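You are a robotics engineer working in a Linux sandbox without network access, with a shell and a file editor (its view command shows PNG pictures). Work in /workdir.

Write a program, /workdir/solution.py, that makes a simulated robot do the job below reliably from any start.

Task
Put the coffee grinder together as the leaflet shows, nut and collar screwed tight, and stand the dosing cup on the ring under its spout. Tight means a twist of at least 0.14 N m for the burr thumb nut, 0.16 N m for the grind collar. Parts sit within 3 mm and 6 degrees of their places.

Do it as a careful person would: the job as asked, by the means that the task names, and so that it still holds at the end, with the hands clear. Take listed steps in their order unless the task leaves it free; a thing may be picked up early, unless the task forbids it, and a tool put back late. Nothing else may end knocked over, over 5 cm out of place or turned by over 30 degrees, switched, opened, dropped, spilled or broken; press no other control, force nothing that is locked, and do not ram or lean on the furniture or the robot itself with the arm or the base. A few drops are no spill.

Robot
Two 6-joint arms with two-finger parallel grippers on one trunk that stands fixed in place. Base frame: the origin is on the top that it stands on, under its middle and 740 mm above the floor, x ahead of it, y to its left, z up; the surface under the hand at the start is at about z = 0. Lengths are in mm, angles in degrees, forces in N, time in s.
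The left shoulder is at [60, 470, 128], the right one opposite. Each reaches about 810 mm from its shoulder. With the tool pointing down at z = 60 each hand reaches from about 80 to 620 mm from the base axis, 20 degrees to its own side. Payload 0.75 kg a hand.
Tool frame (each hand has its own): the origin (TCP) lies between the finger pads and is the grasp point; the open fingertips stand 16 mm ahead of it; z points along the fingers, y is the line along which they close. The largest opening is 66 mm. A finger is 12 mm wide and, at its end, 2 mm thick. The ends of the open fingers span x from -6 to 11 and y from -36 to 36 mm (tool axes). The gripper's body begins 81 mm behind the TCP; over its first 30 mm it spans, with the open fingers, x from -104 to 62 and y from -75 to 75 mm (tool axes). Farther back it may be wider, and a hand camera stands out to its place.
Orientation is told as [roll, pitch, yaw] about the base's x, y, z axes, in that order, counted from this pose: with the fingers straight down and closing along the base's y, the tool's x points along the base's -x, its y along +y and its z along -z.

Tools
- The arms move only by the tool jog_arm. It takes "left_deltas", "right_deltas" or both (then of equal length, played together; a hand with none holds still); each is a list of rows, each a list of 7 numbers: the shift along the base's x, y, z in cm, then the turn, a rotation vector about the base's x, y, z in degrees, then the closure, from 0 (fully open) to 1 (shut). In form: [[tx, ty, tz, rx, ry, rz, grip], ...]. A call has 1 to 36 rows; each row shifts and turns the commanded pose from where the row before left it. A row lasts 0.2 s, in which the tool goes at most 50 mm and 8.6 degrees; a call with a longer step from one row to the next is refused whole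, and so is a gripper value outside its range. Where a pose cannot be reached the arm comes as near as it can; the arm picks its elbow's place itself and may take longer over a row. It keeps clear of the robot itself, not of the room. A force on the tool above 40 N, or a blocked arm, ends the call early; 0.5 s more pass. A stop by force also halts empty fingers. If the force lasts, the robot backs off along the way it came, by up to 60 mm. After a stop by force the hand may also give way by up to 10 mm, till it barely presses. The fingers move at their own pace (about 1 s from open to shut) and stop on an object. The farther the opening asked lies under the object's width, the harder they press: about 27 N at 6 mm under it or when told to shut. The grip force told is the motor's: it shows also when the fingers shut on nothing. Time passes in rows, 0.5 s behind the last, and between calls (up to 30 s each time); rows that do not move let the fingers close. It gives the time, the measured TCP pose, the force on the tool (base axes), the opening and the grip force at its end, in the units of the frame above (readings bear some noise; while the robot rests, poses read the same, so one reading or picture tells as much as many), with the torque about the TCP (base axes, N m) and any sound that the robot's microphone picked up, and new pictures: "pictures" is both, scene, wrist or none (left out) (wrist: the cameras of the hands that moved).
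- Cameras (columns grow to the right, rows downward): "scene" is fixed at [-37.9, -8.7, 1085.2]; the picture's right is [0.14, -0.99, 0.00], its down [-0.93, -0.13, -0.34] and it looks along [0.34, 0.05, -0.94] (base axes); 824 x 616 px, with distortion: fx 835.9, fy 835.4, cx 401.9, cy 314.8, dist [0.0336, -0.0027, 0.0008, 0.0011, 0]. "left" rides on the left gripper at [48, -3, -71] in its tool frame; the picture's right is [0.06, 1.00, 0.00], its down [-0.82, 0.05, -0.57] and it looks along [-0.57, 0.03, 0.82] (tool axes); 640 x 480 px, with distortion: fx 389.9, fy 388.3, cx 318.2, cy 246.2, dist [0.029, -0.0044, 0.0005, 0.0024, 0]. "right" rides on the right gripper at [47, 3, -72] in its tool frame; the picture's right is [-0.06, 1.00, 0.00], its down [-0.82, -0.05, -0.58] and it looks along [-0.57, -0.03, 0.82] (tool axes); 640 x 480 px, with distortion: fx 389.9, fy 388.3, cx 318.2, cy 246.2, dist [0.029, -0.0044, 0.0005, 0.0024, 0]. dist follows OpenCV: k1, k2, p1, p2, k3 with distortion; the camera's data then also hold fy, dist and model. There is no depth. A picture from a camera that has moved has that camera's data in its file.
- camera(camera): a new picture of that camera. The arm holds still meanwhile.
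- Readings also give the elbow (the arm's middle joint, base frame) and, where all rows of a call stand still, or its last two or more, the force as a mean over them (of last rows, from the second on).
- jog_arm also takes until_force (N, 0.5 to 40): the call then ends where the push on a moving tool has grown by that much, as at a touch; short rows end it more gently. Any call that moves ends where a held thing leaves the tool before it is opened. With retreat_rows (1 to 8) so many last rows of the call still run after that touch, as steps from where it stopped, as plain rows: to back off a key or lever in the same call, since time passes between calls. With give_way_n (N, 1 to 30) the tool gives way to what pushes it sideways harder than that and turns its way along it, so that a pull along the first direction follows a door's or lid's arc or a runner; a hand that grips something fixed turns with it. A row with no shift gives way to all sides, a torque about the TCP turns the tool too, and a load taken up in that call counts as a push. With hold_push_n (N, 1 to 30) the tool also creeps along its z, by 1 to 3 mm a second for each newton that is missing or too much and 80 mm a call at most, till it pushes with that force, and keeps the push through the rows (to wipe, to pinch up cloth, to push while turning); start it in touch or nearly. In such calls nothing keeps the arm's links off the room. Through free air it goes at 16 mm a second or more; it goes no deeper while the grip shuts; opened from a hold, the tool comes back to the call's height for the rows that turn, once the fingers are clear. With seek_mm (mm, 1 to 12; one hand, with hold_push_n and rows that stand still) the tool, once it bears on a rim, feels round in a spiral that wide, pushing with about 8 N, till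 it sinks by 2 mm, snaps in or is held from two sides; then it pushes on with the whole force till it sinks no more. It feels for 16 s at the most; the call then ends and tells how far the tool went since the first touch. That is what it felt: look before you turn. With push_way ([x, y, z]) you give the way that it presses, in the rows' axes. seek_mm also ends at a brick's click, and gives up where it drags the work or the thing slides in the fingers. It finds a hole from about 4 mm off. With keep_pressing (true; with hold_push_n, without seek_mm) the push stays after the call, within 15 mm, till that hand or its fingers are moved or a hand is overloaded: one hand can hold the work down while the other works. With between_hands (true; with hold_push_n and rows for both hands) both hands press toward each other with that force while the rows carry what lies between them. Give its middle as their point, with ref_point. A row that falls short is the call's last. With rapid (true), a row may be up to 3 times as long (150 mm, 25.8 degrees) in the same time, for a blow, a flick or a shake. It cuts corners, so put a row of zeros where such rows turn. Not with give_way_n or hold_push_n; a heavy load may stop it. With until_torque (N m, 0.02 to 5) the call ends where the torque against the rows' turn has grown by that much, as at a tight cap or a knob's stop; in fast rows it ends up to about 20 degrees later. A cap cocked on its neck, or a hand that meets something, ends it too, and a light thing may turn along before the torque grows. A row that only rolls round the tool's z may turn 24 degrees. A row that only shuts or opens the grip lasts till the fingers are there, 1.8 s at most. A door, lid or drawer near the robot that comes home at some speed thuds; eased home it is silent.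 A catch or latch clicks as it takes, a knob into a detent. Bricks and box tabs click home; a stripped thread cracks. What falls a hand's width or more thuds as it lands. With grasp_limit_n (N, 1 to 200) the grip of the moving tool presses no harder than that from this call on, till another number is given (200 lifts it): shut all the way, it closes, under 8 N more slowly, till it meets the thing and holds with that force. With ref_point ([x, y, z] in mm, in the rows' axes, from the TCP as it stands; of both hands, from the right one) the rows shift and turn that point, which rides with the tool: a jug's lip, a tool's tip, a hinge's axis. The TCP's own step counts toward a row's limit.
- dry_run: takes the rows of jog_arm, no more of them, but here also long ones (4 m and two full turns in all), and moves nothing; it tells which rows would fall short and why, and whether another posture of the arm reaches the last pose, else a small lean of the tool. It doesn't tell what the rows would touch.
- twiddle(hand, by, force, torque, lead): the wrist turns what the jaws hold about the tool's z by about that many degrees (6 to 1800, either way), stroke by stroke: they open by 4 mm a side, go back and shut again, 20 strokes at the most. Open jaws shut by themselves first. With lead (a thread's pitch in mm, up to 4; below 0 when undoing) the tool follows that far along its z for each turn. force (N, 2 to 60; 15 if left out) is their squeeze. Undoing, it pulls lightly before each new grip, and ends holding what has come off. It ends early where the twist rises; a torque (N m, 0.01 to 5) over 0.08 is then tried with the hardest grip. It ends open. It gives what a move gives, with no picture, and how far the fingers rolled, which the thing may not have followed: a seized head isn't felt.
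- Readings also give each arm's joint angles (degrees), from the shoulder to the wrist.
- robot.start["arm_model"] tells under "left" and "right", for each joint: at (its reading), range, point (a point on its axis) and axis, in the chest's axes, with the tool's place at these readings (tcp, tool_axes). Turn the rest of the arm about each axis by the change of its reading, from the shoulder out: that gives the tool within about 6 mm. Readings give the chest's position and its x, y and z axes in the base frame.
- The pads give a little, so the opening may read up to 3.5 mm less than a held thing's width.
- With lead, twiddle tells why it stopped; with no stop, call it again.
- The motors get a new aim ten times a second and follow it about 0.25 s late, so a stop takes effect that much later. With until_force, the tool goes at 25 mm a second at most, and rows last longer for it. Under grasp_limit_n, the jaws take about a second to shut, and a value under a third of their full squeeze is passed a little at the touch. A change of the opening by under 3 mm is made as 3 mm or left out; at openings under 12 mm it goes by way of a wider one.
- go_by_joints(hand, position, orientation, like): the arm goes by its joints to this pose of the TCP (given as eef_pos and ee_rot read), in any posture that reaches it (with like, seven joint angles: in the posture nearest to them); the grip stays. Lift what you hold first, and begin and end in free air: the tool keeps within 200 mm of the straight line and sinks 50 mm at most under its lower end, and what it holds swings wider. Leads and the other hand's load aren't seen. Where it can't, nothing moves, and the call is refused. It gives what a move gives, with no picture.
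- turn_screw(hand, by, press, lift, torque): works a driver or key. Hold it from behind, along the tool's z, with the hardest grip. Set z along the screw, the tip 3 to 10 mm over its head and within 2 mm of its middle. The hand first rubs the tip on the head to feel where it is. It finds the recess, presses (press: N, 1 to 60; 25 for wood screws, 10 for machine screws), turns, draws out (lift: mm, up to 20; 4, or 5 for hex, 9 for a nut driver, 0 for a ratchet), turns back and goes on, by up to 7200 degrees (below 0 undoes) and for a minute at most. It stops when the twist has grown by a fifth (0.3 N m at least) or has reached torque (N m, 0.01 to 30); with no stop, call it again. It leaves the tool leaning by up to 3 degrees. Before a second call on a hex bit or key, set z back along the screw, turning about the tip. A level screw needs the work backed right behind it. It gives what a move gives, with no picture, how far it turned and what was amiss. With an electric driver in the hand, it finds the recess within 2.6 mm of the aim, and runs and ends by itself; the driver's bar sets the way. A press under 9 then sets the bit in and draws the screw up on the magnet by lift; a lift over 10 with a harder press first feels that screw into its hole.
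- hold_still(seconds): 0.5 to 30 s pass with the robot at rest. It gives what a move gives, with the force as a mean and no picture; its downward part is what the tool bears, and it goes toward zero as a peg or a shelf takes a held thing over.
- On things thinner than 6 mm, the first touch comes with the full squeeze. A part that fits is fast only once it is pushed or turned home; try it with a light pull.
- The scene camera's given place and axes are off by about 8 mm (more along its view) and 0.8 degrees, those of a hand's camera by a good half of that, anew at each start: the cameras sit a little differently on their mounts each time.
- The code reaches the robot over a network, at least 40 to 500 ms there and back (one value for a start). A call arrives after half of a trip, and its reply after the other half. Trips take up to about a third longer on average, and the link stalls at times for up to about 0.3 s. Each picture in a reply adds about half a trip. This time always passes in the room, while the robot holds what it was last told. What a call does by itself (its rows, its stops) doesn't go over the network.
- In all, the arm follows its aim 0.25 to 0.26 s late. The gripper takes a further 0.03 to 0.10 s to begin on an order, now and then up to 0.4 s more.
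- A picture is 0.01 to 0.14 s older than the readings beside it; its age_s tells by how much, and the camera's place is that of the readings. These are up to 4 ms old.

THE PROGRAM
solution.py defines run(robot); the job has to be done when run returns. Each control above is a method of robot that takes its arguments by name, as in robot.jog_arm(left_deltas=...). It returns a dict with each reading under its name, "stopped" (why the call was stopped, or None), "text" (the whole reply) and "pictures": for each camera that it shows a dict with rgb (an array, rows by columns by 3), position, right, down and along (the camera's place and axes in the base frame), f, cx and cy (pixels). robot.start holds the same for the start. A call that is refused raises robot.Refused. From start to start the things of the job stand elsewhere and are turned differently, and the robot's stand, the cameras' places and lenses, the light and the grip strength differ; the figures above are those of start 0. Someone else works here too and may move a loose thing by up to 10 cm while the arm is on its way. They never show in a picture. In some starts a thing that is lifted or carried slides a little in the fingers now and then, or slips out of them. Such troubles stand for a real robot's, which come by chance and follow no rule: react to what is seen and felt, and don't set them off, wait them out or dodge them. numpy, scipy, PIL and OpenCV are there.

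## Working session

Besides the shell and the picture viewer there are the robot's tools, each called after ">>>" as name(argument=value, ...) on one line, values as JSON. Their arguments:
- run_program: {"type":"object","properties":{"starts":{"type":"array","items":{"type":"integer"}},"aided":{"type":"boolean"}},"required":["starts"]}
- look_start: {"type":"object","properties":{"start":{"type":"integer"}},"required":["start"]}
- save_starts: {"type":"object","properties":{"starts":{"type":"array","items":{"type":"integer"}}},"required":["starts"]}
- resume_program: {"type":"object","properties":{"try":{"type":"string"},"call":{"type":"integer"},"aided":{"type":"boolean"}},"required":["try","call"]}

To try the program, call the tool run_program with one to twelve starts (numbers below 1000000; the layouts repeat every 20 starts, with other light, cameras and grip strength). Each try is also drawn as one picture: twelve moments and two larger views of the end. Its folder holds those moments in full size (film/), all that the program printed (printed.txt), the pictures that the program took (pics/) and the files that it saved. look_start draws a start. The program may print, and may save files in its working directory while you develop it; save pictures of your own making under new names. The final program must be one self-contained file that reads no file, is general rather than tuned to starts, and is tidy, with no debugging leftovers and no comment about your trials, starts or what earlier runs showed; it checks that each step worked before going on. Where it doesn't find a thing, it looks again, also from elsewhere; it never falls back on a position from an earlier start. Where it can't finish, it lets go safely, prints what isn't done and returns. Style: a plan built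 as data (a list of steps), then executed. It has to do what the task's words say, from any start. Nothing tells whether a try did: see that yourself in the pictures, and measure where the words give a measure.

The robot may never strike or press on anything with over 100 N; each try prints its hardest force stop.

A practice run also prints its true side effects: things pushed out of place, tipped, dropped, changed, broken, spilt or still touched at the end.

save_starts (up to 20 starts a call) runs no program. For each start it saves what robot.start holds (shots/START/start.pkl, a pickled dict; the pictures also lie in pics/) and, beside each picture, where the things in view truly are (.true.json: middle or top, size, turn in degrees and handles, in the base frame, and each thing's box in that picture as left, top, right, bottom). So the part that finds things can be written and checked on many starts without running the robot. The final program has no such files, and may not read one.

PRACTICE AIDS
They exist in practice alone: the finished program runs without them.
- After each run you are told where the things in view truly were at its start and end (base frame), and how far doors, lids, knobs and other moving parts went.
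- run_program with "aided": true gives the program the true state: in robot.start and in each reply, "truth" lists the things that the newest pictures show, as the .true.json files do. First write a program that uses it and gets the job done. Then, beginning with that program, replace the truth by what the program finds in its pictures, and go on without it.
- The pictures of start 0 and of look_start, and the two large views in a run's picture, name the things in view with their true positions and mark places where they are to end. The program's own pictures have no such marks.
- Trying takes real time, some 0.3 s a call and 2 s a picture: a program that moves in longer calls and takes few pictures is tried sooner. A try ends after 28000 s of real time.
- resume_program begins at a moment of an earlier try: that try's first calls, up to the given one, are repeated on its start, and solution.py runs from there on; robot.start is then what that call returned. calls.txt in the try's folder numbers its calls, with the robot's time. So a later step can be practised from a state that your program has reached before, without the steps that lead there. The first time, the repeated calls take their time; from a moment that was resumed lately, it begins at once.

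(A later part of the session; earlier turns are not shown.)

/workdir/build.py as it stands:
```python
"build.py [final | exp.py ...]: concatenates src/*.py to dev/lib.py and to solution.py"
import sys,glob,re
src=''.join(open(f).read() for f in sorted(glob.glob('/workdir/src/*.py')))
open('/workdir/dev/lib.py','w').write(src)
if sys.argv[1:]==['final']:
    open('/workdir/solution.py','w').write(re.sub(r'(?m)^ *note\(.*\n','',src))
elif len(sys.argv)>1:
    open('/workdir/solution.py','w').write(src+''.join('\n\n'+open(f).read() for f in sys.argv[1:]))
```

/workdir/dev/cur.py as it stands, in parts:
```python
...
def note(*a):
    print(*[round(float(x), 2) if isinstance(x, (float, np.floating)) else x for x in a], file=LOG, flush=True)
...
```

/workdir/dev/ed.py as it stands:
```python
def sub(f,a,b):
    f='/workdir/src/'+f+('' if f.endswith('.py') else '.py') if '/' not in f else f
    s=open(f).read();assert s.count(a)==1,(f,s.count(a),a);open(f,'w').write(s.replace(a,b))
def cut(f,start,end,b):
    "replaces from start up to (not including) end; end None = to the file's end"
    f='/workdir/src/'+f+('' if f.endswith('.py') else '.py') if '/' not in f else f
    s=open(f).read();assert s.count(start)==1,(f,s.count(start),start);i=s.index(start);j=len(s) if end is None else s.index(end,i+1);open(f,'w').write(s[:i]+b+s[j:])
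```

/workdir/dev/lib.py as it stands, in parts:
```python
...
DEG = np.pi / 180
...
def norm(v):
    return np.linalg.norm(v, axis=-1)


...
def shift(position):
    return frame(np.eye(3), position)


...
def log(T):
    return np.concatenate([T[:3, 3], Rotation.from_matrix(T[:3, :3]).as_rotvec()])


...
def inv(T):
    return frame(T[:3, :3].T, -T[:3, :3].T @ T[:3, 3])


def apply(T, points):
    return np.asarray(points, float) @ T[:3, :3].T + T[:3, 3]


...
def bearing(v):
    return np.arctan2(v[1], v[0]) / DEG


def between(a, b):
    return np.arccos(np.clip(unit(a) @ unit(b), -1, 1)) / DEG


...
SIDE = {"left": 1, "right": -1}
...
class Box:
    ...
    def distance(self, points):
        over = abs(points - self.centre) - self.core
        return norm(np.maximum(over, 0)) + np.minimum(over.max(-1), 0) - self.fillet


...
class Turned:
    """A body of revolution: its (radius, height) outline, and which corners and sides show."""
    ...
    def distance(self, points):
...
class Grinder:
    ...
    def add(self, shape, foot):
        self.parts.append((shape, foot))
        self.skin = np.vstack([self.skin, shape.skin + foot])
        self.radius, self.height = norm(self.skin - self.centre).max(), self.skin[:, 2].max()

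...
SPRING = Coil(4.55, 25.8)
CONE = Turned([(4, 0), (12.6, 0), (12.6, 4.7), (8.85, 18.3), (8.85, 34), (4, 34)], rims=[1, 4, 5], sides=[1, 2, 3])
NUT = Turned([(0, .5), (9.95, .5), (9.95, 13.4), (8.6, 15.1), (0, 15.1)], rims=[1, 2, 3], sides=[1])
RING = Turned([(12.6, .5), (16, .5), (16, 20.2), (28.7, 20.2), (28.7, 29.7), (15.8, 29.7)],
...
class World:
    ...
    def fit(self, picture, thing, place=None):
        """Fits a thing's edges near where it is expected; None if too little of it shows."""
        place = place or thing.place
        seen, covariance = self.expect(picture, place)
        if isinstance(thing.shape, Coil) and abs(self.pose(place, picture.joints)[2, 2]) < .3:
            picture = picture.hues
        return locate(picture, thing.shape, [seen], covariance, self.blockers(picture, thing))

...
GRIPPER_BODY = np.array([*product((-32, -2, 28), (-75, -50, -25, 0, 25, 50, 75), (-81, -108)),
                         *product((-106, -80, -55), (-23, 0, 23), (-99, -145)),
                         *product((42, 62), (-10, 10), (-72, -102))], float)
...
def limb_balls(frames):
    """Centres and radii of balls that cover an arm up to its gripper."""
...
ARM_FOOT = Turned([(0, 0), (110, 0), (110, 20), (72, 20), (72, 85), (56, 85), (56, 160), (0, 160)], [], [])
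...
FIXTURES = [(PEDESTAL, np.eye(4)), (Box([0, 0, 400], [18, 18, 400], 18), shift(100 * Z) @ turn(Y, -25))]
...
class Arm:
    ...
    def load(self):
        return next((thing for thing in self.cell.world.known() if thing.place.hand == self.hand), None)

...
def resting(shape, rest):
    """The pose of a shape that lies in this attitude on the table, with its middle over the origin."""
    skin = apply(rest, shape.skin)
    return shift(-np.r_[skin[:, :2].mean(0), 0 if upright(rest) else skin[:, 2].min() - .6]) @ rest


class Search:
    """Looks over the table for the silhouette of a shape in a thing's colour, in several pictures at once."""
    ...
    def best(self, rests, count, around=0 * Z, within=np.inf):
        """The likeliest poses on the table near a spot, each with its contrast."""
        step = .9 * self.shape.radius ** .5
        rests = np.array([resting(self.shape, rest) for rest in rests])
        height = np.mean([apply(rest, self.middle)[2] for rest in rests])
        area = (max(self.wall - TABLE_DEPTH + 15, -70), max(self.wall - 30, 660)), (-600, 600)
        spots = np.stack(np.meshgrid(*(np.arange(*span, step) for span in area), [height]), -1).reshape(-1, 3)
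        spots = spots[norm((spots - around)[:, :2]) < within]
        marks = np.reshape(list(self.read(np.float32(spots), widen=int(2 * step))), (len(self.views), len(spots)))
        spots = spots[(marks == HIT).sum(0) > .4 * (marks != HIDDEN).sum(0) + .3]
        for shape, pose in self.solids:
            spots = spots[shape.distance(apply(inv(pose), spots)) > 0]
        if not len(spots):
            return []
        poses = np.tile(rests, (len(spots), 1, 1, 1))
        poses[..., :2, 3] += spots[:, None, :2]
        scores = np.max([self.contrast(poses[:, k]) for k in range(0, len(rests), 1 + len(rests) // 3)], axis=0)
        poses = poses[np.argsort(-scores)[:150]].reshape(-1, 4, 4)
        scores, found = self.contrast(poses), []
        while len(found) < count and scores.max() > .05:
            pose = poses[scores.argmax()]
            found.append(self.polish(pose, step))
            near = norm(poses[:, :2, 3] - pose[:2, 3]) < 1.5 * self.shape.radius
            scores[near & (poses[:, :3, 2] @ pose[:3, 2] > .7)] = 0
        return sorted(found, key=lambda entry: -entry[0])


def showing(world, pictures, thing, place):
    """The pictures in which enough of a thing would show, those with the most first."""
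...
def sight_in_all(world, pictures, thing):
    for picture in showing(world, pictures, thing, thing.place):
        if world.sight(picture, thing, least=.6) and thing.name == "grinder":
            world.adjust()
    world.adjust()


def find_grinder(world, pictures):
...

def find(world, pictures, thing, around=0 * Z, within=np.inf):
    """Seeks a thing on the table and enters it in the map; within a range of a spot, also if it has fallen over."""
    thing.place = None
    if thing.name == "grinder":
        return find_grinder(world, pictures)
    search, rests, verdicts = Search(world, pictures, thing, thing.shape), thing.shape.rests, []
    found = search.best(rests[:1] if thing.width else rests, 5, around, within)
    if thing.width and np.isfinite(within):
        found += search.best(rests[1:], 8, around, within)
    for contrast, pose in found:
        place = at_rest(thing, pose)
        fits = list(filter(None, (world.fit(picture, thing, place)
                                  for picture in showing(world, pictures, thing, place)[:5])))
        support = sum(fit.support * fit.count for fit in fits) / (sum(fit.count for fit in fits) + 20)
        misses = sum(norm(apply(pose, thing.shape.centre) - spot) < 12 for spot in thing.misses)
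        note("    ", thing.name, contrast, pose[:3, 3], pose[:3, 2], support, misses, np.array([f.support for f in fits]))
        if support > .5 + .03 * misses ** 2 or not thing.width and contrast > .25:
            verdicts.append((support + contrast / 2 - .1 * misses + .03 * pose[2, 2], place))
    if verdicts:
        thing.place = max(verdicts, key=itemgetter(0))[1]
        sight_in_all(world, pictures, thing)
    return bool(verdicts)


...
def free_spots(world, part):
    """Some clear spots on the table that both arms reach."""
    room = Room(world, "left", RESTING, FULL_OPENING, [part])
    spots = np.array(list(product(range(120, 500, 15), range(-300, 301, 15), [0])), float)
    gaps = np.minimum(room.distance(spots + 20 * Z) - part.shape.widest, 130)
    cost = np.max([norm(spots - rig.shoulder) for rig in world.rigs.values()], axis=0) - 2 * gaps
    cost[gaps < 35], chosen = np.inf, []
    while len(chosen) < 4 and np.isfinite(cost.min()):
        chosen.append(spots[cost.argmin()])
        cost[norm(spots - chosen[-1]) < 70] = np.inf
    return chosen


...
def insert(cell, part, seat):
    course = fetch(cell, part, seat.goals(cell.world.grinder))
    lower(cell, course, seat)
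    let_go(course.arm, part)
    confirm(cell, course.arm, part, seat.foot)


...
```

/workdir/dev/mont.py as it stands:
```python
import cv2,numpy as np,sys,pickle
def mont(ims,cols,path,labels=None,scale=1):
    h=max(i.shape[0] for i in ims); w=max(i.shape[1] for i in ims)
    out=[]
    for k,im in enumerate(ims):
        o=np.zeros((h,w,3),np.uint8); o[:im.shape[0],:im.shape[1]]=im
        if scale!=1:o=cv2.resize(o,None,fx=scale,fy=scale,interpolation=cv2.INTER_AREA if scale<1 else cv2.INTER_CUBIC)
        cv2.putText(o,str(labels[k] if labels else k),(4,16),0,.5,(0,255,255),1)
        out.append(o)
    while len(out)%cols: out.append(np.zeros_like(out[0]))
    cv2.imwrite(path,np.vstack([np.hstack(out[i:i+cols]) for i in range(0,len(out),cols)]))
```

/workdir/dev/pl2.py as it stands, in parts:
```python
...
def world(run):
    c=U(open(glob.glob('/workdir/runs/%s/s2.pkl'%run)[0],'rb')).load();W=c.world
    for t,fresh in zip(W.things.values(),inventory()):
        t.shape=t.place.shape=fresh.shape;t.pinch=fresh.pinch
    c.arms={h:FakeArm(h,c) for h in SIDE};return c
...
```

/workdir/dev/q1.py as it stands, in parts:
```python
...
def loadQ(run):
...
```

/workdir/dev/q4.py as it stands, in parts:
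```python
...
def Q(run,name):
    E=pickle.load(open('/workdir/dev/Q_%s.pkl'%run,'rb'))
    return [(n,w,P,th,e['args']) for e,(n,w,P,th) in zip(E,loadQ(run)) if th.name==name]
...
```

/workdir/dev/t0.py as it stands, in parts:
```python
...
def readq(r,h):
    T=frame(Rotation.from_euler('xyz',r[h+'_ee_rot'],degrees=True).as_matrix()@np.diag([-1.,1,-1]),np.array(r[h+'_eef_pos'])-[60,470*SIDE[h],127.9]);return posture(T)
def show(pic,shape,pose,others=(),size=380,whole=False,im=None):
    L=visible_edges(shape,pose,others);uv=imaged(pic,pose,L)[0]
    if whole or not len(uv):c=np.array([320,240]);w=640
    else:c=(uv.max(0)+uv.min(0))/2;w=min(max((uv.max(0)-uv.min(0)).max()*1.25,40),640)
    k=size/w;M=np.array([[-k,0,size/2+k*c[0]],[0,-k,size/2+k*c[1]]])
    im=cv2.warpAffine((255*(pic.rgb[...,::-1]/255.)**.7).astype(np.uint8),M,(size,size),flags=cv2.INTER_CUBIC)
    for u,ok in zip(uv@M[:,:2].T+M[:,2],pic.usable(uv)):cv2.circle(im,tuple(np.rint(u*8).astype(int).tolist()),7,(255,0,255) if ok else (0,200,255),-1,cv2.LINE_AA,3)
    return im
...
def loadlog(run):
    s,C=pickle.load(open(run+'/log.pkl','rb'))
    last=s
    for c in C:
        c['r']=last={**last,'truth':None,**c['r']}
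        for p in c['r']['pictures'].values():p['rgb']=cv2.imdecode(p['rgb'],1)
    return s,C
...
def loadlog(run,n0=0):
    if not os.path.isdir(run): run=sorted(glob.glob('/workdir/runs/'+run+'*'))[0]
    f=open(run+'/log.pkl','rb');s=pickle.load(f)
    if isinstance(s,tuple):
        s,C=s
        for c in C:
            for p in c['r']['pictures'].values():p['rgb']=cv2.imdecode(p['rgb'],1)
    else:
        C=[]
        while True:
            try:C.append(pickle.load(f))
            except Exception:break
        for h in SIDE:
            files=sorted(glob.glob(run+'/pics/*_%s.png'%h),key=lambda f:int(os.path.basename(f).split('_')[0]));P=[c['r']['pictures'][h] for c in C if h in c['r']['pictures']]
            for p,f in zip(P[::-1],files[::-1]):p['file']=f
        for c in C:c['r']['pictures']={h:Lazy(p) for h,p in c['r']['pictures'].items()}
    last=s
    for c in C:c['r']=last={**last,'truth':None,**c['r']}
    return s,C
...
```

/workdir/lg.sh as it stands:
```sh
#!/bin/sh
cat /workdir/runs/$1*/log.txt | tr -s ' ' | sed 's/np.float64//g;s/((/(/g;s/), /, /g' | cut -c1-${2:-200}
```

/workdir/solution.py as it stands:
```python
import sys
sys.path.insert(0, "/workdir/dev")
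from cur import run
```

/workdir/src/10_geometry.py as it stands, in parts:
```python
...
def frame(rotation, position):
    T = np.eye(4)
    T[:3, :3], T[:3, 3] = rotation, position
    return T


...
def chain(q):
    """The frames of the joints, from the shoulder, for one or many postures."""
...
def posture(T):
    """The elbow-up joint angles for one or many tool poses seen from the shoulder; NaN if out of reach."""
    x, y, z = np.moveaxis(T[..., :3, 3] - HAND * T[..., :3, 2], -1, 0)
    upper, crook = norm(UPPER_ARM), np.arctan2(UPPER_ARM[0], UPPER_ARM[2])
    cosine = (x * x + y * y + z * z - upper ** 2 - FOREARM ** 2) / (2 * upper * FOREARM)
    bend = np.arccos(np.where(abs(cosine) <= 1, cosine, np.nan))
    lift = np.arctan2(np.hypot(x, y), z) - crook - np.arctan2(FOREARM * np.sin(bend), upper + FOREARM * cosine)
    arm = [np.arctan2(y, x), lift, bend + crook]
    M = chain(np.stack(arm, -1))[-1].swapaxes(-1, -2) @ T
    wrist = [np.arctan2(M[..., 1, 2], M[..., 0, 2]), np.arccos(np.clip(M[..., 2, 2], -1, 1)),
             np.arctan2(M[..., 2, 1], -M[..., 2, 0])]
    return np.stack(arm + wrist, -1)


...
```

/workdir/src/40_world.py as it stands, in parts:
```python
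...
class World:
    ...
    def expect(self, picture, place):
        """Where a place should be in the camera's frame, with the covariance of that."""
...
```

View /workdir/pics/a.png

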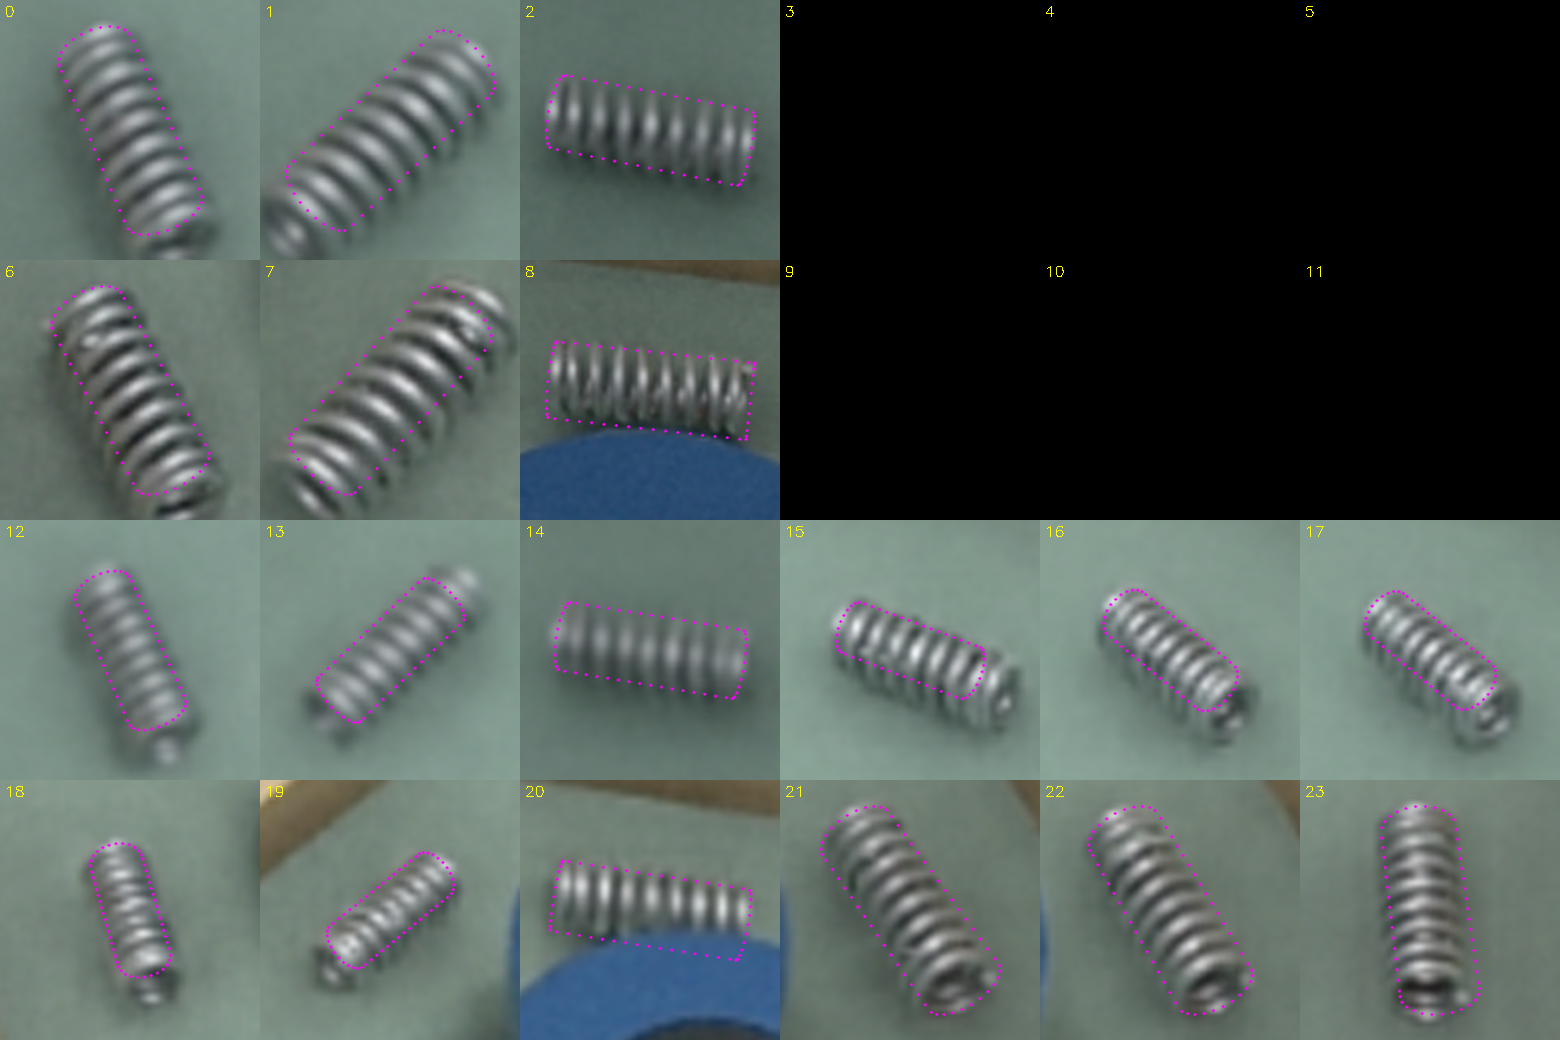

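```bash
cd /workdir; python3 - <<'E'
import sys;sys.path.insert(0,'/workdir/dev')
from ed import *
sub('55_finding','''            near = norm(poses[:, :2, 3] - pose[:2, 3]) < 1.5 * self.shape.radius
            scores[near & (poses[:, :3, 2] @ pose[:3, 2] > .7)] = 0
        return sorted(found, key=lambda entry: -entry[0])
''','''            scores[norm(((poses - pose) @ np.r_[self.middle, 1])[:, :2]) < 1.5 * self.shape.radius] = 0
        return sorted(found, key=lambda entry: -entry[0])

    def fits_in(self, pose):
        skin = apply(pose, self.shape.skin)
        return all(shape.distance(apply(inv(where), skin)).min() > -4 for shape, where in self.solids)
''')
cut('55_finding','def find(world, pictures, thing',None,'''def backing(world, pictures, thing, place):
    """How well the edges in the pictures bear out a place."""
    fits = [fit for picture in showing(world, pictures, thing, place)[:5] if (fit := world.fit(picture, thing, place))]
    return sum(fit.support * fit.count for fit in fits) / (sum(fit.count for fit in fits) + 20)


def candidates(world, pictures, thing, around, within):
    """Places where a thing's colour shows, each with its contrast and backing: standing ones, then fallen ones."""
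    shape, search, best = thing.shape, Search(world, pictures, thing, thing.shape), 0
    for contrast, pose in search.best(shape.rests[:1] if thing.width else shape.rests, 5, around, within):
        if not thing.width or search.fits_in(pose):
            support = backing(world, pictures, thing, place := at_rest(thing, pose))
            best = max(best, support * (contrast > .3))
            yield contrast, support, place
    if thing.width and np.isfinite(within) and best < .72:
        for contrast, pose in search.best(shape.rests[1:], 3, around, within):
            poses = [shift(apply(pose, search.middle) * (1, 1, 0)) @ resting(shape, rest) for rest in shape.rests[1:]]
            for place in (at_rest(thing, pose) for pose in poses if search.fits_in(pose)):
                yield contrast, backing(world, pictures, thing, place), place


def find(world, pictures, thing, around=0 * Z, within=np.inf):
    """Seeks a thing on the table and enters it in the map; within a range of a spot, also if it has fallen over."""
    thing.place, verdicts = None, []
    if thing.name == "grinder":
        return find_grinder(world, pictures)
    for contrast, support, place in candidates(world, pictures, thing, around, within):
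        misses = sum(norm(apply(place.pose, thing.shape.centre) - spot) < 12 for spot in thing.misses)
        if support > .5 + .03 * misses ** 2 or not thing.width and contrast > .25:
            note("    ", thing.name, contrast, place.pose[:3, 3], place.pose[:3, 2], support, misses)
            verdicts.append((support + contrast / 2 - .1 * misses + .03 * place.pose[2, 2], place))
    if verdicts:
        thing.place = max(verdicts, key=itemgetter(0))[1]
        sight_in_all(world, pictures, thing)
    return bool(verdicts)
''')
E
python3 build.py; cd dev; cat > q2.py <<'E'
"q2.py RUN.. : the first search of each kind for each dropped part"
from q4 import *
import lib
lib.note=lambda *a:None
for run in sys.argv[1:]:
    done={}
    E=pickle.load(open('/workdir/dev/Q_%s.pkl'%run,'rb'));A=[e['args'] for e in E];del E
    for a,(n,w,P,th) in zip(A,loadQ(run)):
        key=(th.name,a[1])
        if key in done or not P:continue
        done[key]=1;t=time.time();th.misses=();ok=find(w,P,th,*a)
        T=[t for p in P for t in p.truth or [] if th.name.split()[0] in t['name']]
        if not ok or not T:print(run,n,len(P),th.name,a[1],'found',ok,len(T),round(time.time()-t,1));continue
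        t0=min(T,key=lambda t:norm(th.middle-t['centre']))
        print(run[-2:],n,len(P),th.name,a[1],(th.middle-t0['centre']).round(1),'tilt',round(between(th.place.pose[:3,2],Z)),t0['tilt'],'yaw',round(bearing(th.place.pose[:3,2])),t0.get('yaw'),'sup %.2f'%backing(w,P,th,th.place),round(time.time()-t,1),flush=True)
E
export OMP_NUM_THREADS=1; (python3 q2.py 035_start81 035_start82 035_start83 034_start66 > /tmp/a.txt 2>&1 &  python3 q2.py 035_start84 035_start87 035_start91 > /tmp/b.txt 2>&1; wait); cat /tmp/a.txt /tmp/b.txt
```

```text
81 99 6 spring 1 180 [-3.6 -0.9  0.1] tilt 90 90 yaw 100 11.0 sup 0.70 1.4
81 113 6 spring 1 40 [-3.4  0.4  0. ] tilt 90 90 yaw 101 11.0 sup 0.57 1.6
035_start81 256 3 spring 2 180 found False 12 0.0
81 294 18 spring 2 1000 [-1.1 -0.9  0. ] tilt 90 90 yaw 166 -102.0 sup 0.68 1.9
81 300 3 spring 2 40 [ 1.4 -2.8  0.1] tilt 90 90 yaw 167 -102.0 sup 0.53 1.0
81 406 6 spring 3 180 [-2.1 -0.5  0.2] tilt 90 90 yaw 90 179.0 sup 0.65 1.5
81 413 3 spring 3 40 [-3.9 -5.  -0. ] tilt 90 90 yaw 88 179.0 sup 0.54 1.0
81 463 18 spring 3 1000 [-2.7 -2.1  0.1] tilt 90 90 yaw 87 179.0 sup 0.60 2.2
81 1036 6 cone burr 180 [-4.3 -1.1 -0.8] tilt 97 98 yaw 55 -11.0 sup 0.71 8.2
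81 1050 6 cone burr 40 [-4.  -1.3  0.8] tilt 98 98 yaw 55 -11.0 sup 0.73 6.8
81 1117 18 cone burr 1000 [-4.8 -0.7 -0.6] tilt 98 98 yaw 51 -11.0 sup 0.68 6.0
82 100 6 spring 1 180 [-6.1  0.4  0.1] tilt 90 90 yaw 90 1.0 sup 0.58 2.1
82 107 3 spring 1 40 [-6.6  0.2  0. ] tilt 90 90 yaw 93 1.0 sup 0.53 1.0
82 151 18 spring 1 1000 [-5.9  0.3 -0. ] tilt 90 90 yaw 91 1.0 sup 0.59 2.2
82 800 6 spring 2 180 [-8.4  0.6 -0. ] tilt 90 90 yaw 76 168.0 sup 0.58 2.0
82 806 3 spring 2 40 [-6.7  6.4  0. ] tilt 90 90 yaw 78 168.0 sup 0.54 1.2
82 868 3 spring 3 180 [-8.7  5.1  0. ] tilt 90 90 yaw 26 -65.0 sup 0.59 1.7
82 874 3 spring 3 40 [-7.9  3.  -0. ] tilt 90 90 yaw 93 1.0 sup 0.56 1.2
82 947 6 cone burr 180 [-8.2  4.1 -0.1] tilt 97 98 yaw -44 -123.0 sup 0.72 7.5
82 954 3 cone burr 40 [-8.4  4.5  0.8] tilt 98 98 yaw -44 -123.0 sup 0.69 2.2
82 998 18 cone burr 1000 [-8.2  4.  -0.7] tilt 97 98 yaw -43 -123.0 sup 0.69 4.8
83 99 6 spring 1 180 [-3.5 -0.7  0.1] tilt 90 90 yaw 102 11.0 sup 0.65 1.4
83 106 3 spring 1 40 [-2.  -4.7  0. ] tilt 90 90 yaw 101 11.0 sup 0.54 1.0
83 207 6 spring 2 180 [-4.8 -4.9  0.1] tilt 90 90 yaw 93 -176.0 sup 0.65 2.2
83 213 3 spring 2 40 [-5.2 -1.9  0. ] tilt 90 90 yaw 92 -176.0 sup 0.54 1.2
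83 301 6 spring 3 180 [-3.3 -2.1 -0.2] tilt 0 180 yaw -124 -62.0 sup 0.66 2.2
83 315 6 spring 3 40 [-3.6 -2.4 -0.1] tilt 0 180 yaw 17 -62.0 sup 0.66 2.2
83 393 6 cone burr 180 [-4.1 -3.7  0.6] tilt 98 98 yaw -48 -164.0 sup 0.61 7.4
83 432 18 cone burr 1000 [-3.8 -4.  -0.2] tilt 97 98 yaw -48 -164.0 sup 0.70 6.8
83 445 6 cone burr 40 [-4.  -2.8  1.3] tilt 98 98 yaw -48 -164.0 sup 0.70 7.7
83 562 6 thumb nut 180 [-2.8 -3.   0.1] tilt 90 90 yaw -48 -138.0 sup 0.73 3.0
83 576 6 thumb nut 40 [-4.1 -4.2  0. ] tilt 90 90 yaw -56 -138.0 sup 0.67 2.7
83 780 18 thumb nut 1000 [-3.7 -1.5 -0.4] tilt 0 180 yaw 70 148.0 sup 0.76 0.8
Traceback (most recent call last):
  File "/workdir/dev/q2.py", line 7, in <module>
    E=pickle.load(open('/workdir/dev/Q_%s.pkl'%run,'rb'));A=[e['args'] for e in E];del E
                                                             ~^^^^^^^^
KeyError: 'args'
84 101 6 spring 1 180 [2.7 3.6 7.5] tilt 0 90 yaw -167 -175.0 sup 0.70 1.5
84 108 3 spring 1 40 [4.8 1.3 0. ] tilt 90 90 yaw 96 -175.0 sup 0.52 0.9
84 179 6 spring 2 180 [2.6 3.6 0.1] tilt 90 90 yaw 71 -18.0 sup 0.66 1.4
035_start84 186 3 spring 2 40 found False 12 0.8
84 258 6 spring 3 180 [3.  6.1 0.1] tilt 90 90 yaw 35 126.0 sup 0.68 3.4
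84 265 3 spring 3 40 [3.6 4.8 0.1] tilt 90 90 yaw 35 126.0 sup 0.60 0.9
84 335 6 cone burr 180 [2.8 5.3 0. ] tilt 0 0 yaw 79 87.0 sup 0.81 1.0
84 349 6 cone burr 40 [2.9 5.2 0.1] tilt 0 0 yaw 131 87.0 sup 0.79 0.6
84 414 3 thumb nut 180 [4.1 6.  0.3] tilt 90 88 yaw -136 -51.0 sup 0.76 1.1
84 420 3 thumb nut 40 [4.8 6.1 0.3] tilt 90 88 yaw -136 -51.0 sup 0.75 1.8
84 488 18 thumb nut 1000 [4.  6.1 0.2] tilt 90 88 yaw 43 -51.0 sup 0.64 1.2
87 98 6 spring 1 180 [ 4.2 -2.5  0. ] tilt 90 90 yaw 95 -177.0 sup 0.62 1.5
87 112 6 spring 1 40 [ 3.6 -4.1  0.2] tilt 90 90 yaw 92 -177.0 sup 0.56 2.0
87 182 6 spring 2 180 [ 2.9 -2.5  0. ] tilt 90 90 yaw 74 -18.0 sup 0.59 1.7
87 196 6 spring 2 40 [ 2.5 -3.   0. ] tilt 90 90 yaw 75 -18.0 sup 0.53 1.7
87 261 3 spring 3 180 [ 5.3 -2.9  0. ] tilt 90 90 yaw 96 3.0 sup 0.59 1.0
87 267 3 spring 3 40 [ 5.2 -5.  -0. ] tilt 90 90 yaw 92 3.0 sup 0.57 0.9
87 337 6 cone burr 180 [ 4.5 -2.2  0.6] tilt 97 98 yaw -4 107.0 sup 0.74 3.4
87 344 3 cone burr 40 [ 4.2 -1.8  0.5] tilt 97 98 yaw -4 107.0 sup 0.71 2.1
87 480 6 thumb nut 180 [ 3.5 -1.8 -0.4] tilt 0 0 yaw -140 71.0 sup 0.76 0.6
87 487 3 thumb nut 40 [ 3.4 -1.7 -0.3] tilt 0 0 yaw 10 71.0 sup 0.77 0.3
87 797 3 ring burr 180 [ 3.8 -2.3 -0.1] tilt 0 0 yaw -84 91.0 sup 0.79 0.4
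87 803 3 ring burr 40 [ 3.7 -2.2 -0.1] tilt 0 0 yaw -66 91.0 sup 0.78 0.4
87 885 6 collar 180 [ 3.6 -2.7 -0.2] tilt 0 0 yaw 85 -82.0 sup 0.77 0.7
87 899 6 collar 40 [ 3.7 -2.7  0.1] tilt 0 0 yaw -11 -82.0 sup 0.75 0.7
87 1157 3 hopper 180 [ 4.5 -2.8 -0.6] tilt 90 90 yaw -42 48.0 sup 0.70 3.5
87 1196 18 hopper 1000 [ 3.7 -3.4 -0.6] tilt 90 90 yaw -42 48.0 sup 0.71 11.1
87 1202 3 hopper 40 [ 14.2 -13.8  -0.6] tilt 90 90 yaw 135 48.0 sup 0.52 4.3
87 1270 6 lid 180 [ 3.7 -2.7  0.1] tilt 0 0 yaw -46 89.0 sup 0.70 4.1
87 1276 3 lid 40 [ 3.6 -2.4 -0. ] tilt 0 0 yaw -24 89.0 sup 0.68 2.1
87 1350 6 cup 180 [ 3.8 -1.9 -0.3] tilt 90 90 yaw 45 135.0 sup 0.66 5.1
87 1357 3 cup 40 [ 3.6 -2.5  0. ] tilt 89 90 yaw -136 135.0 sup 0.64 3.3
91 100 6 spring 1 180 [-4.3 -4.4  0.1] tilt 90 90 yaw 175 86.0 sup 0.60 1.8
91 114 6 spring 1 40 [-5.5 -3.3  0.1] tilt 90 90 yaw -5 86.0 sup 0.55 1.8
91 218 6 spring 2 180 [-2.6 -4.7  0.1] tilt 90 90 yaw 124 32.0 sup 0.58 2.2
91 225 3 spring 2 40 [-1.5 -5.7 -0. ] tilt 90 90 yaw 122 32.0 sup 0.53 1.3
91 350 6 spring 3 180 [-3.1 -3.3  0.1] tilt 90 90 yaw 154 -113.0 sup 0.64 4.6
91 357 3 spring 3 40 [-1.  -4.4 -0. ] tilt 90 90 yaw 157 -113.0 sup 0.51 1.3
91 430 6 cone burr 180 [-5.4 -3.2  0.5] tilt 97 98 yaw 100 -122.0 sup 0.66 4.2
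91 437 3 cone burr 40 [-4.6 -3.3  0.1] tilt 97 98 yaw 102 -122.0 sup 0.64 2.0
```

```bash
cd /workdir; for r in 81 82 83 84 87 91; do echo "## $r"; ./lg.sh 035_start$r 150 | grep -B7 "does not get to" | grep " grasp\|BLOCKED\|settle\|TROUBLE\|lined\|SET" | head -16; done
```

```text
## 81
 settle 4 [-0.1 -0.58 2.39]
 lined up [ 0.07 24.17 156.94] [True, True] T: inG true [ 1.4 23.8 160. ] est [ 0. 24.6 169.8] tilt 173 yaw -86.0
 BLOCKED [-2.34 -3.59 5.23]
 settle 1 [-2.48 -3.68 4.98]
TROUBLE the left hand does not get to the spot
 BLOCKED [3.09 2.06 2.54]
 settle 2 [4.12 0.95 3.21]
TROUBLE the left hand does not get to the spot
 BLOCKED [1.81 2.09 2.72]
 settle 2 [2.33 2.2 3.33]
TROUBLE the left hand does not get to the spot
## 82
## 83
## 84
## 87
## 91
```

```bash
cd /workdir/dev; export OMP_NUM_THREADS=1; cat > c5.py <<'E'
from t0 import *
import glob
for run in sys.argv[1:]:
    s,C=pickle.load(open('/workdir/runs/'+run+'/log.pkl','rb'));seen=set()
    for n,c in enumerate(C):
        t=c['r'].get('text','')
        if 'out of reach' in t:
            for h in SIDE:
                if h+'_deltas' in c.get('kw',c.get('args',{})):
                    r=c['r'];R=Rotation.from_euler('xyz',r[h+'_ee_rot'],degrees=True).as_matrix()*(-1,1,-1);T=frame(R,r[h+'_eef_pos']);sh=np.array([60,470*SIDE[h],127.9])
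                    q=posture(shift(-sh)@T);key=tuple((q/DEG/8).round())
                    if key in seen:continue
                    seen.add(key);F=[shift(sh)@f for f in chain(q)];B=apply(T,GRIPPER_BODY);cen,rad=limb_balls(F)
                    D=[min(s.distance(apply(inv(p),B)).min(),(s.distance(apply(inv(p),cen[3:]))-rad[3:]).min()) for s,p in FIXTURES]
                    print(run[-2:],n,h,'q',(q/DEG).round(),'tcp',T[:3,3].round(),'z',T[:3,2].round(2),'wrist',F[3][:3,3].round(),'D',np.round(D),'up',round(norm(B[:,None]-cen[:5]).min()-45),[l[l.find('short'):][:70] for l in t.split('\n') if 'out of reach' in l][0])
E
python3 c5.py 035_start87 035_start91 035_start81 035_start82 035_start83 035_start84 2>&1 | cut -c1-260
```

```text
Traceback (most recent call last):
  File "/workdir/dev/c5.py", line 4, in <module>
    s,C=pickle.load(open('/workdir/runs/'+run+'/log.pkl','rb'));seen=set()
    ^^^
ValueError: too many values to unpack (expected 2)
```

```bash
cd /workdir/dev; export OMP_NUM_THREADS=1; sed -n 22,50p t0.py; cat c3.py
```

```text
    return s,C
def picof(W,r,h):
    pic=Picture(r['pictures'][h],h,{k:readq(r,k) for k in SIDE})
    for hull in Fingers(r[h+'_width']).hulls():pic.hide(pic.free,apply(inv(W.rigs[h].mount),hull),4)
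    return pic
import glob,os
def loadlog(run,n0=0):
    if not os.path.isdir(run): run=sorted(glob.glob('/workdir/runs/'+run+'*'))[0]
    f=open(run+'/log.pkl','rb');s=pickle.load(f)
    if isinstance(s,tuple):
        s,C=s
        for c in C:
            for p in c['r']['pictures'].values():p['rgb']=cv2.imdecode(p['rgb'],1)
    else:
        C=[]
        while True:
            try:C.append(pickle.load(f))
            except Exception:break
        for h in SIDE:
            files=sorted(glob.glob(run+'/pics/*_%s.png'%h),key=lambda f:int(os.path.basename(f).split('_')[0]));P=[c['r']['pictures'][h] for c in C if h in c['r']['pictures']]
            for p,f in zip(P[::-1],files[::-1]):p['file']=f
        for c in C:c['r']['pictures']={h:Lazy(p) for h,p in c['r']['pictures'].items()}
    last=s
    for c in C:c['r']=last={**last,'truth':None,**c['r']}
    return s,C
class Lazy(dict):
    def __getitem__(s,k):return cv2.imread(s['file'])[...,::-1].copy() if k=='rgb' else dict.__getitem__(s,k)
"sounds and stop texts of runs"
import pickle,glob,numpy as np,sys
for d in sorted(glob.glob('/workdir/runs/%s*'%sys.argv[1])):
    f=open(d+'/log.pkl','rb');pickle.load(f)
    while True:
        try:e=pickle.load(f)
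        except EOFError:break
        r=e['r'];L=[l for l in r['text'].split('\n') if not l.startswith(('left_','right_','chest','t:')) and 'joints allow' not in l and l.strip()]
        L=[l for l in L if any(w in l for w in('sound','heard','crack','thud','click','reach','stopped','near'))]
        if L:print(d[-8:],e['n'],e['name'],[l[:330] for l in L])
```

```bash
cd /workdir/dev; export OMP_NUM_THREADS=1; sed -i "s#s,C=pickle.load(open('/workdir/runs/'+run+'/log.pkl','rb'));#s,C=loadlog(run);#; s#c.get('kw',c.get('args',{}))#str(c.keys())+str([list(v) for v in c.values() if isinstance(v,dict) and 'text' not in v])#" c5.py; python3 c5.py 035_start87 035_start91 035_start81 035_start82 035_start83 035_start84 2>&1 | cut -c1-260
```

```text
87 401 right q [114. -21. 155. -52.  45. -83.] tcp [  80. -237.   59.] z [ 0.43  0.41 -0.8 ] wrist [  -6. -320.  220.] D [147. 189. 562. 605.  44.  34.] up 89 short by 4.0 mm and 0.0 degrees)
87 810 left q [ 27. -17. 143. -11.  72. 151.] tcp [211. 509.  69.] z [-0.18 -0.29 -0.94] wrist [247. 567. 257.] D [397. 406.  56. 167. 772. 841.] up 63 short by 5.0 mm and 0.0 degrees)
87 820 left q [  -1.  -16.  147.   11.   66. -153.] tcp [206. 501.  47.] z [-0.28  0.18 -0.94] wrist [262. 466. 235.] D [397. 417.  44. 171. 769. 831.] up 51 short by 5.0 mm and 0.0 degrees)
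91 445 left q [-14. -25. 157. -32.  52. -98.] tcp [184. 353.  41.] z [-0.1  -0.41 -0.91] wrist [205. 434. 222.] D [307. 354.  17. 119. 689. 750.] up 53 short by 5.0 mm and 0.0 degrees)
91 481 left q [-15. -24. 157. -32.  52. -98.] tcp [185. 352.  40.] z [-0.1  -0.4  -0.91] wrist [205. 432. 222.] D [306. 353.  17. 119. 687. 748.] up 55 short by 6.0 mm and 0.0 degrees)
```

```bash
cd /workdir/dev; export OMP_NUM_THREADS=1; cat > c6.py <<'E'
from t0 import *
R_=[]
for d in sorted(glob.glob('/workdir/runs/03[345]*')):
    s,C=loadlog(d);seen=set()
    for n,c in enumerate(C):
        for h in SIDE:
            r=c['r'];R=Rotation.from_euler('xyz',r[h+'_ee_rot'],degrees=True).as_matrix()*(-1,1,-1);T=frame(R,r[h+'_eef_pos']);sh=np.array([60,470*SIDE[h],127.9])
            q=posture(shift(-sh)@T);key=tuple((q/DEG/3).round())
            if key in seen:continue
            seen.add(key);F=[shift(sh)@f for f in chain(q)];B=apply(T,GRIPPER_BODY)
            foot=ARM_FOOT.distance(B-sh*(1,1,0)).min()
            if foot<75:R_.append((foot,d[-2:],n,h,(q/DEG).round().tolist(),T[:3,3].round().tolist(),'out of reach' in r['text']))
for r in sorted(R_)[:32]:print(round(r[0]),*r[1:])
print(len(R_))
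E
python3 c6.py
```

```text
15 91 494 left [-14.0, -25.0, 158.0, -32.0, 52.0, -97.0] [183.0, 353.0, 40.0] False
17 91 469 left [-14.0, -25.0, 157.0, -32.0, 52.0, -97.0] [184.0, 353.0, 40.0] True
17 87 416 right [115.0, -1.0, 158.0, -84.0, 46.0, -46.0] [98.0, -217.0, 17.0] False
17 87 412 right [115.0, -1.0, 158.0, -84.0, 45.0, -48.0] [98.0, -216.0, 17.0] False
17 91 445 left [-14.0, -25.0, 157.0, -32.0, 52.0, -98.0] [184.0, 353.0, 41.0] True
17 91 446 left [-14.0, -25.0, 157.0, -32.0, 53.0, -98.0] [183.0, 354.0, 41.0] False
17 87 410 right [123.0, -8.0, 158.0, -71.0, 50.0, -55.0] [80.0, -233.0, 38.0] False
18 91 517 left [-13.0, -25.0, 157.0, -32.0, 53.0, -98.0] [184.0, 354.0, 42.0] True
18 91 505 left [-13.0, -25.0, 157.0, -32.0, 53.0, -97.0] [184.0, 355.0, 42.0] True
22 91 442 left [-8.0, -32.0, 154.0, -27.0, 63.0, -99.0] [188.0, 370.0, 75.0] False
23 91 443 left [-12.0, -26.0, 157.0, -31.0, 55.0, -98.0] [185.0, 358.0, 48.0] False
24 91 454 left [-9.0, -31.0, 153.0, -27.0, 63.0, -100.0] [188.0, 368.0, 75.0] False
28 87 491 left [-68.0, -37.0, 159.0, 16.0, 48.0, -56.0] [158.0, 337.0, 54.0] False
28 87 489 left [-67.0, -37.0, 159.0, 15.0, 48.0, -54.0] [158.0, 337.0, 54.0] False
30 49 68 left [-64.0, -37.0, 154.0, -4.0, 59.0, 30.0] [115.0, 328.0, 71.0] False
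31 49 66 left [-64.0, -37.0, 153.0, -5.0, 59.0, 31.0] [115.0, 328.0, 71.0] False
32 87 450 left [-27.0, -37.0, 159.0, -17.0, 46.0, 44.0] [192.0, 358.0, 55.0] False
32 71 175 left [-36.0, -39.0, 159.0, -15.0, 47.0, 46.0] [171.0, 341.0, 60.0] False
32 87 449 left [-27.0, -37.0, 159.0, -16.0, 46.0, 43.0] [192.0, 358.0, 56.0] False
32 87 448 left [-27.0, -37.0, 159.0, -16.0, 46.0, 44.0] [192.0, 358.0, 56.0] False
33 69 66 left [-63.0, -36.0, 153.0, -5.0, 59.0, 33.0] [118.0, 328.0, 70.0] False
36 84 146 left [-92.0, -36.0, 153.0, -8.0, 59.0, 34.0] [30.0, 316.0, 74.0] False
36 87 409 right [130.0, -14.0, 157.0, -62.0, 56.0, -62.0] [64.0, -245.0, 59.0] False
36 72 496 left [-51.0, -41.0, 156.0, -3.0, 47.0, 4.0] [169.0, 323.0, 77.0] False
36 84 144 left [-93.0, -36.0, 152.0, -7.0, 59.0, 33.0] [30.0, 315.0, 75.0] False
37 49 64 left [-44.0, -31.0, 146.0, -9.0, 68.0, 87.0] [157.0, 336.0, 94.0] False
37 79 188 left [-5.0, -38.0, 156.0, -15.0, 48.0, 54.0] [232.0, 417.0, 68.0] False
38 78 174 left [-61.0, -34.0, 153.0, 1.0, 55.0, -1.0] [144.0, 327.0, 68.0] False
38 67 101 left [-27.0, -35.0, 153.0, 4.0, 57.0, -35.0] [206.0, 408.0, 69.0] False
38 71 219 left [-43.0, -22.0, 146.0, -16.0, 67.0, 128.0] [143.0, 325.0, 71.0] False
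39 87 773 left [8.0, -35.0, 146.0, -1.0, 75.0, -5.0] [198.0, 486.0, 103.0] False
39 82 1266 left [29.0, -33.0, 146.0, -9.0, 64.0, 87.0] [224.0, 531.0, 96.0] False
227
```

```bash
cd /workdir; python3 - <<'E'
import sys;sys.path.insert(0,'/workdir/dev')
from ed import *
sub('20_shapes','NUT = Turned([(0, .5), (9.95, .5), (9.95, 13.4), (8.6, 15.1), (0, 15.1)], rims=[1, 2, 3], sides=[1])','NUT = Turned([(0, 9), (4, 9), (4, .5), (9.95, .5), (9.95, 13.4), (8.6, 15.1), (0, 15.1)], rims=[2, 3, 4, 5], sides=[3])')
sub('20_shapes','rims=[1, 4, 5], sides=[1, 2, 3])','rims=[0, 1, 4, 5], sides=[1, 2, 3])')
sub('60_planning','range(120, 500, 15)','range(165, 500, 15)')
E
python3 build.py; cd dev; export OMP_NUM_THREADS=1; cat > q6.py <<'E'
"q6.py run,n ...: the find at call n, with overlays"
from q4 import *
ims=[]
for arg in sys.argv[1:]:
    run,N=arg.split(',');run='035_start'+run
    A=[e['args'] for e in pickle.load(open('/workdir/dev/Q_%s.pkl'%run,'rb'))]
    for a,(n,w,P,th) in zip(A,loadQ(run)):
        if n!=int(N):continue
        th.misses=();lib.note=lambda *a:None;th.place=None
        L=sorted(((round(s+c/2,2),round(s,2),round(between(p.pose[:3,2],Z)),round(bearing(p.pose[:3,2]))) for c,s,p in candidates(w,P,th,*a)),reverse=True);print(arg,th.name,[tuple(map(float,l)) for l in L[:7]])
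        if find(w,P,th,*a):
            S=sorted(showing(w,P,th,th.place),key=lambda p:norm(w.expect(p,th.place)[0][:3,3]))
            ims+=([show(p,th.shape,w.expect(p,th.place)[0],size=260) for p in S]+[np.zeros((260,260,3),np.uint8)]*6)[:6]
        break
mont(ims,6,'/workdir/pics/a.png')
E
python3 q6.py 83,576 83,780 84,420 87,1357 87,1202
```

```text
83,576 thumb nut [(0.94, 0.67, 90.0, 120.0), (0.93, 0.66, 90.0, 135.0), (0.93, 0.66, 90.0, -60.0), (0.92, 0.65, 90.0, 150.0), (0.92, 0.65, 90.0, -30.0), (0.91, 0.64, 90.0, -45.0), (0.89, 0.62, 90.0, -135.0)]
83,780 thumb nut [(0.96, 0.76, 0.0, 0.0)]
84,420 thumb nut [(0.95, 0.76, 90.0, -120.0), (0.95, 0.76, 90.0, -135.0), (0.95, 0.76, 90.0, -150.0), (0.87, 0.68, 90.0, -105.0), (0.86, 0.66, 90.0, 60.0), (0.85, 0.66, 90.0, 45.0), (0.84, 0.65, 90.0, 30.0)]
87,1357 cup [(0.94, 0.64, 90.0, -120.0), (0.93, 0.63, 90.0, -135.0), (0.88, 0.58, 90.0, 45.0), (0.88, 0.58, 90.0, 30.0), (0.56, 0.25, 90.0, -30.0), (0.55, 0.25, 90.0, 150.0), (0.55, 0.24, 90.0, -45.0)]
87,1202 hopper [(0.73, 0.52, 90.0, 135.0), (0.63, 0.42, 90.0, -45.0), (0.59, 0.37, 90.0, 150.0), (0.53, 0.31, 90.0, 120.0), (0.5, 0.28, 56.0, 135.0), (0.49, 0.27, 180.0, 0.0), (0.49, 0.27, 56.0, 180.0)]
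```

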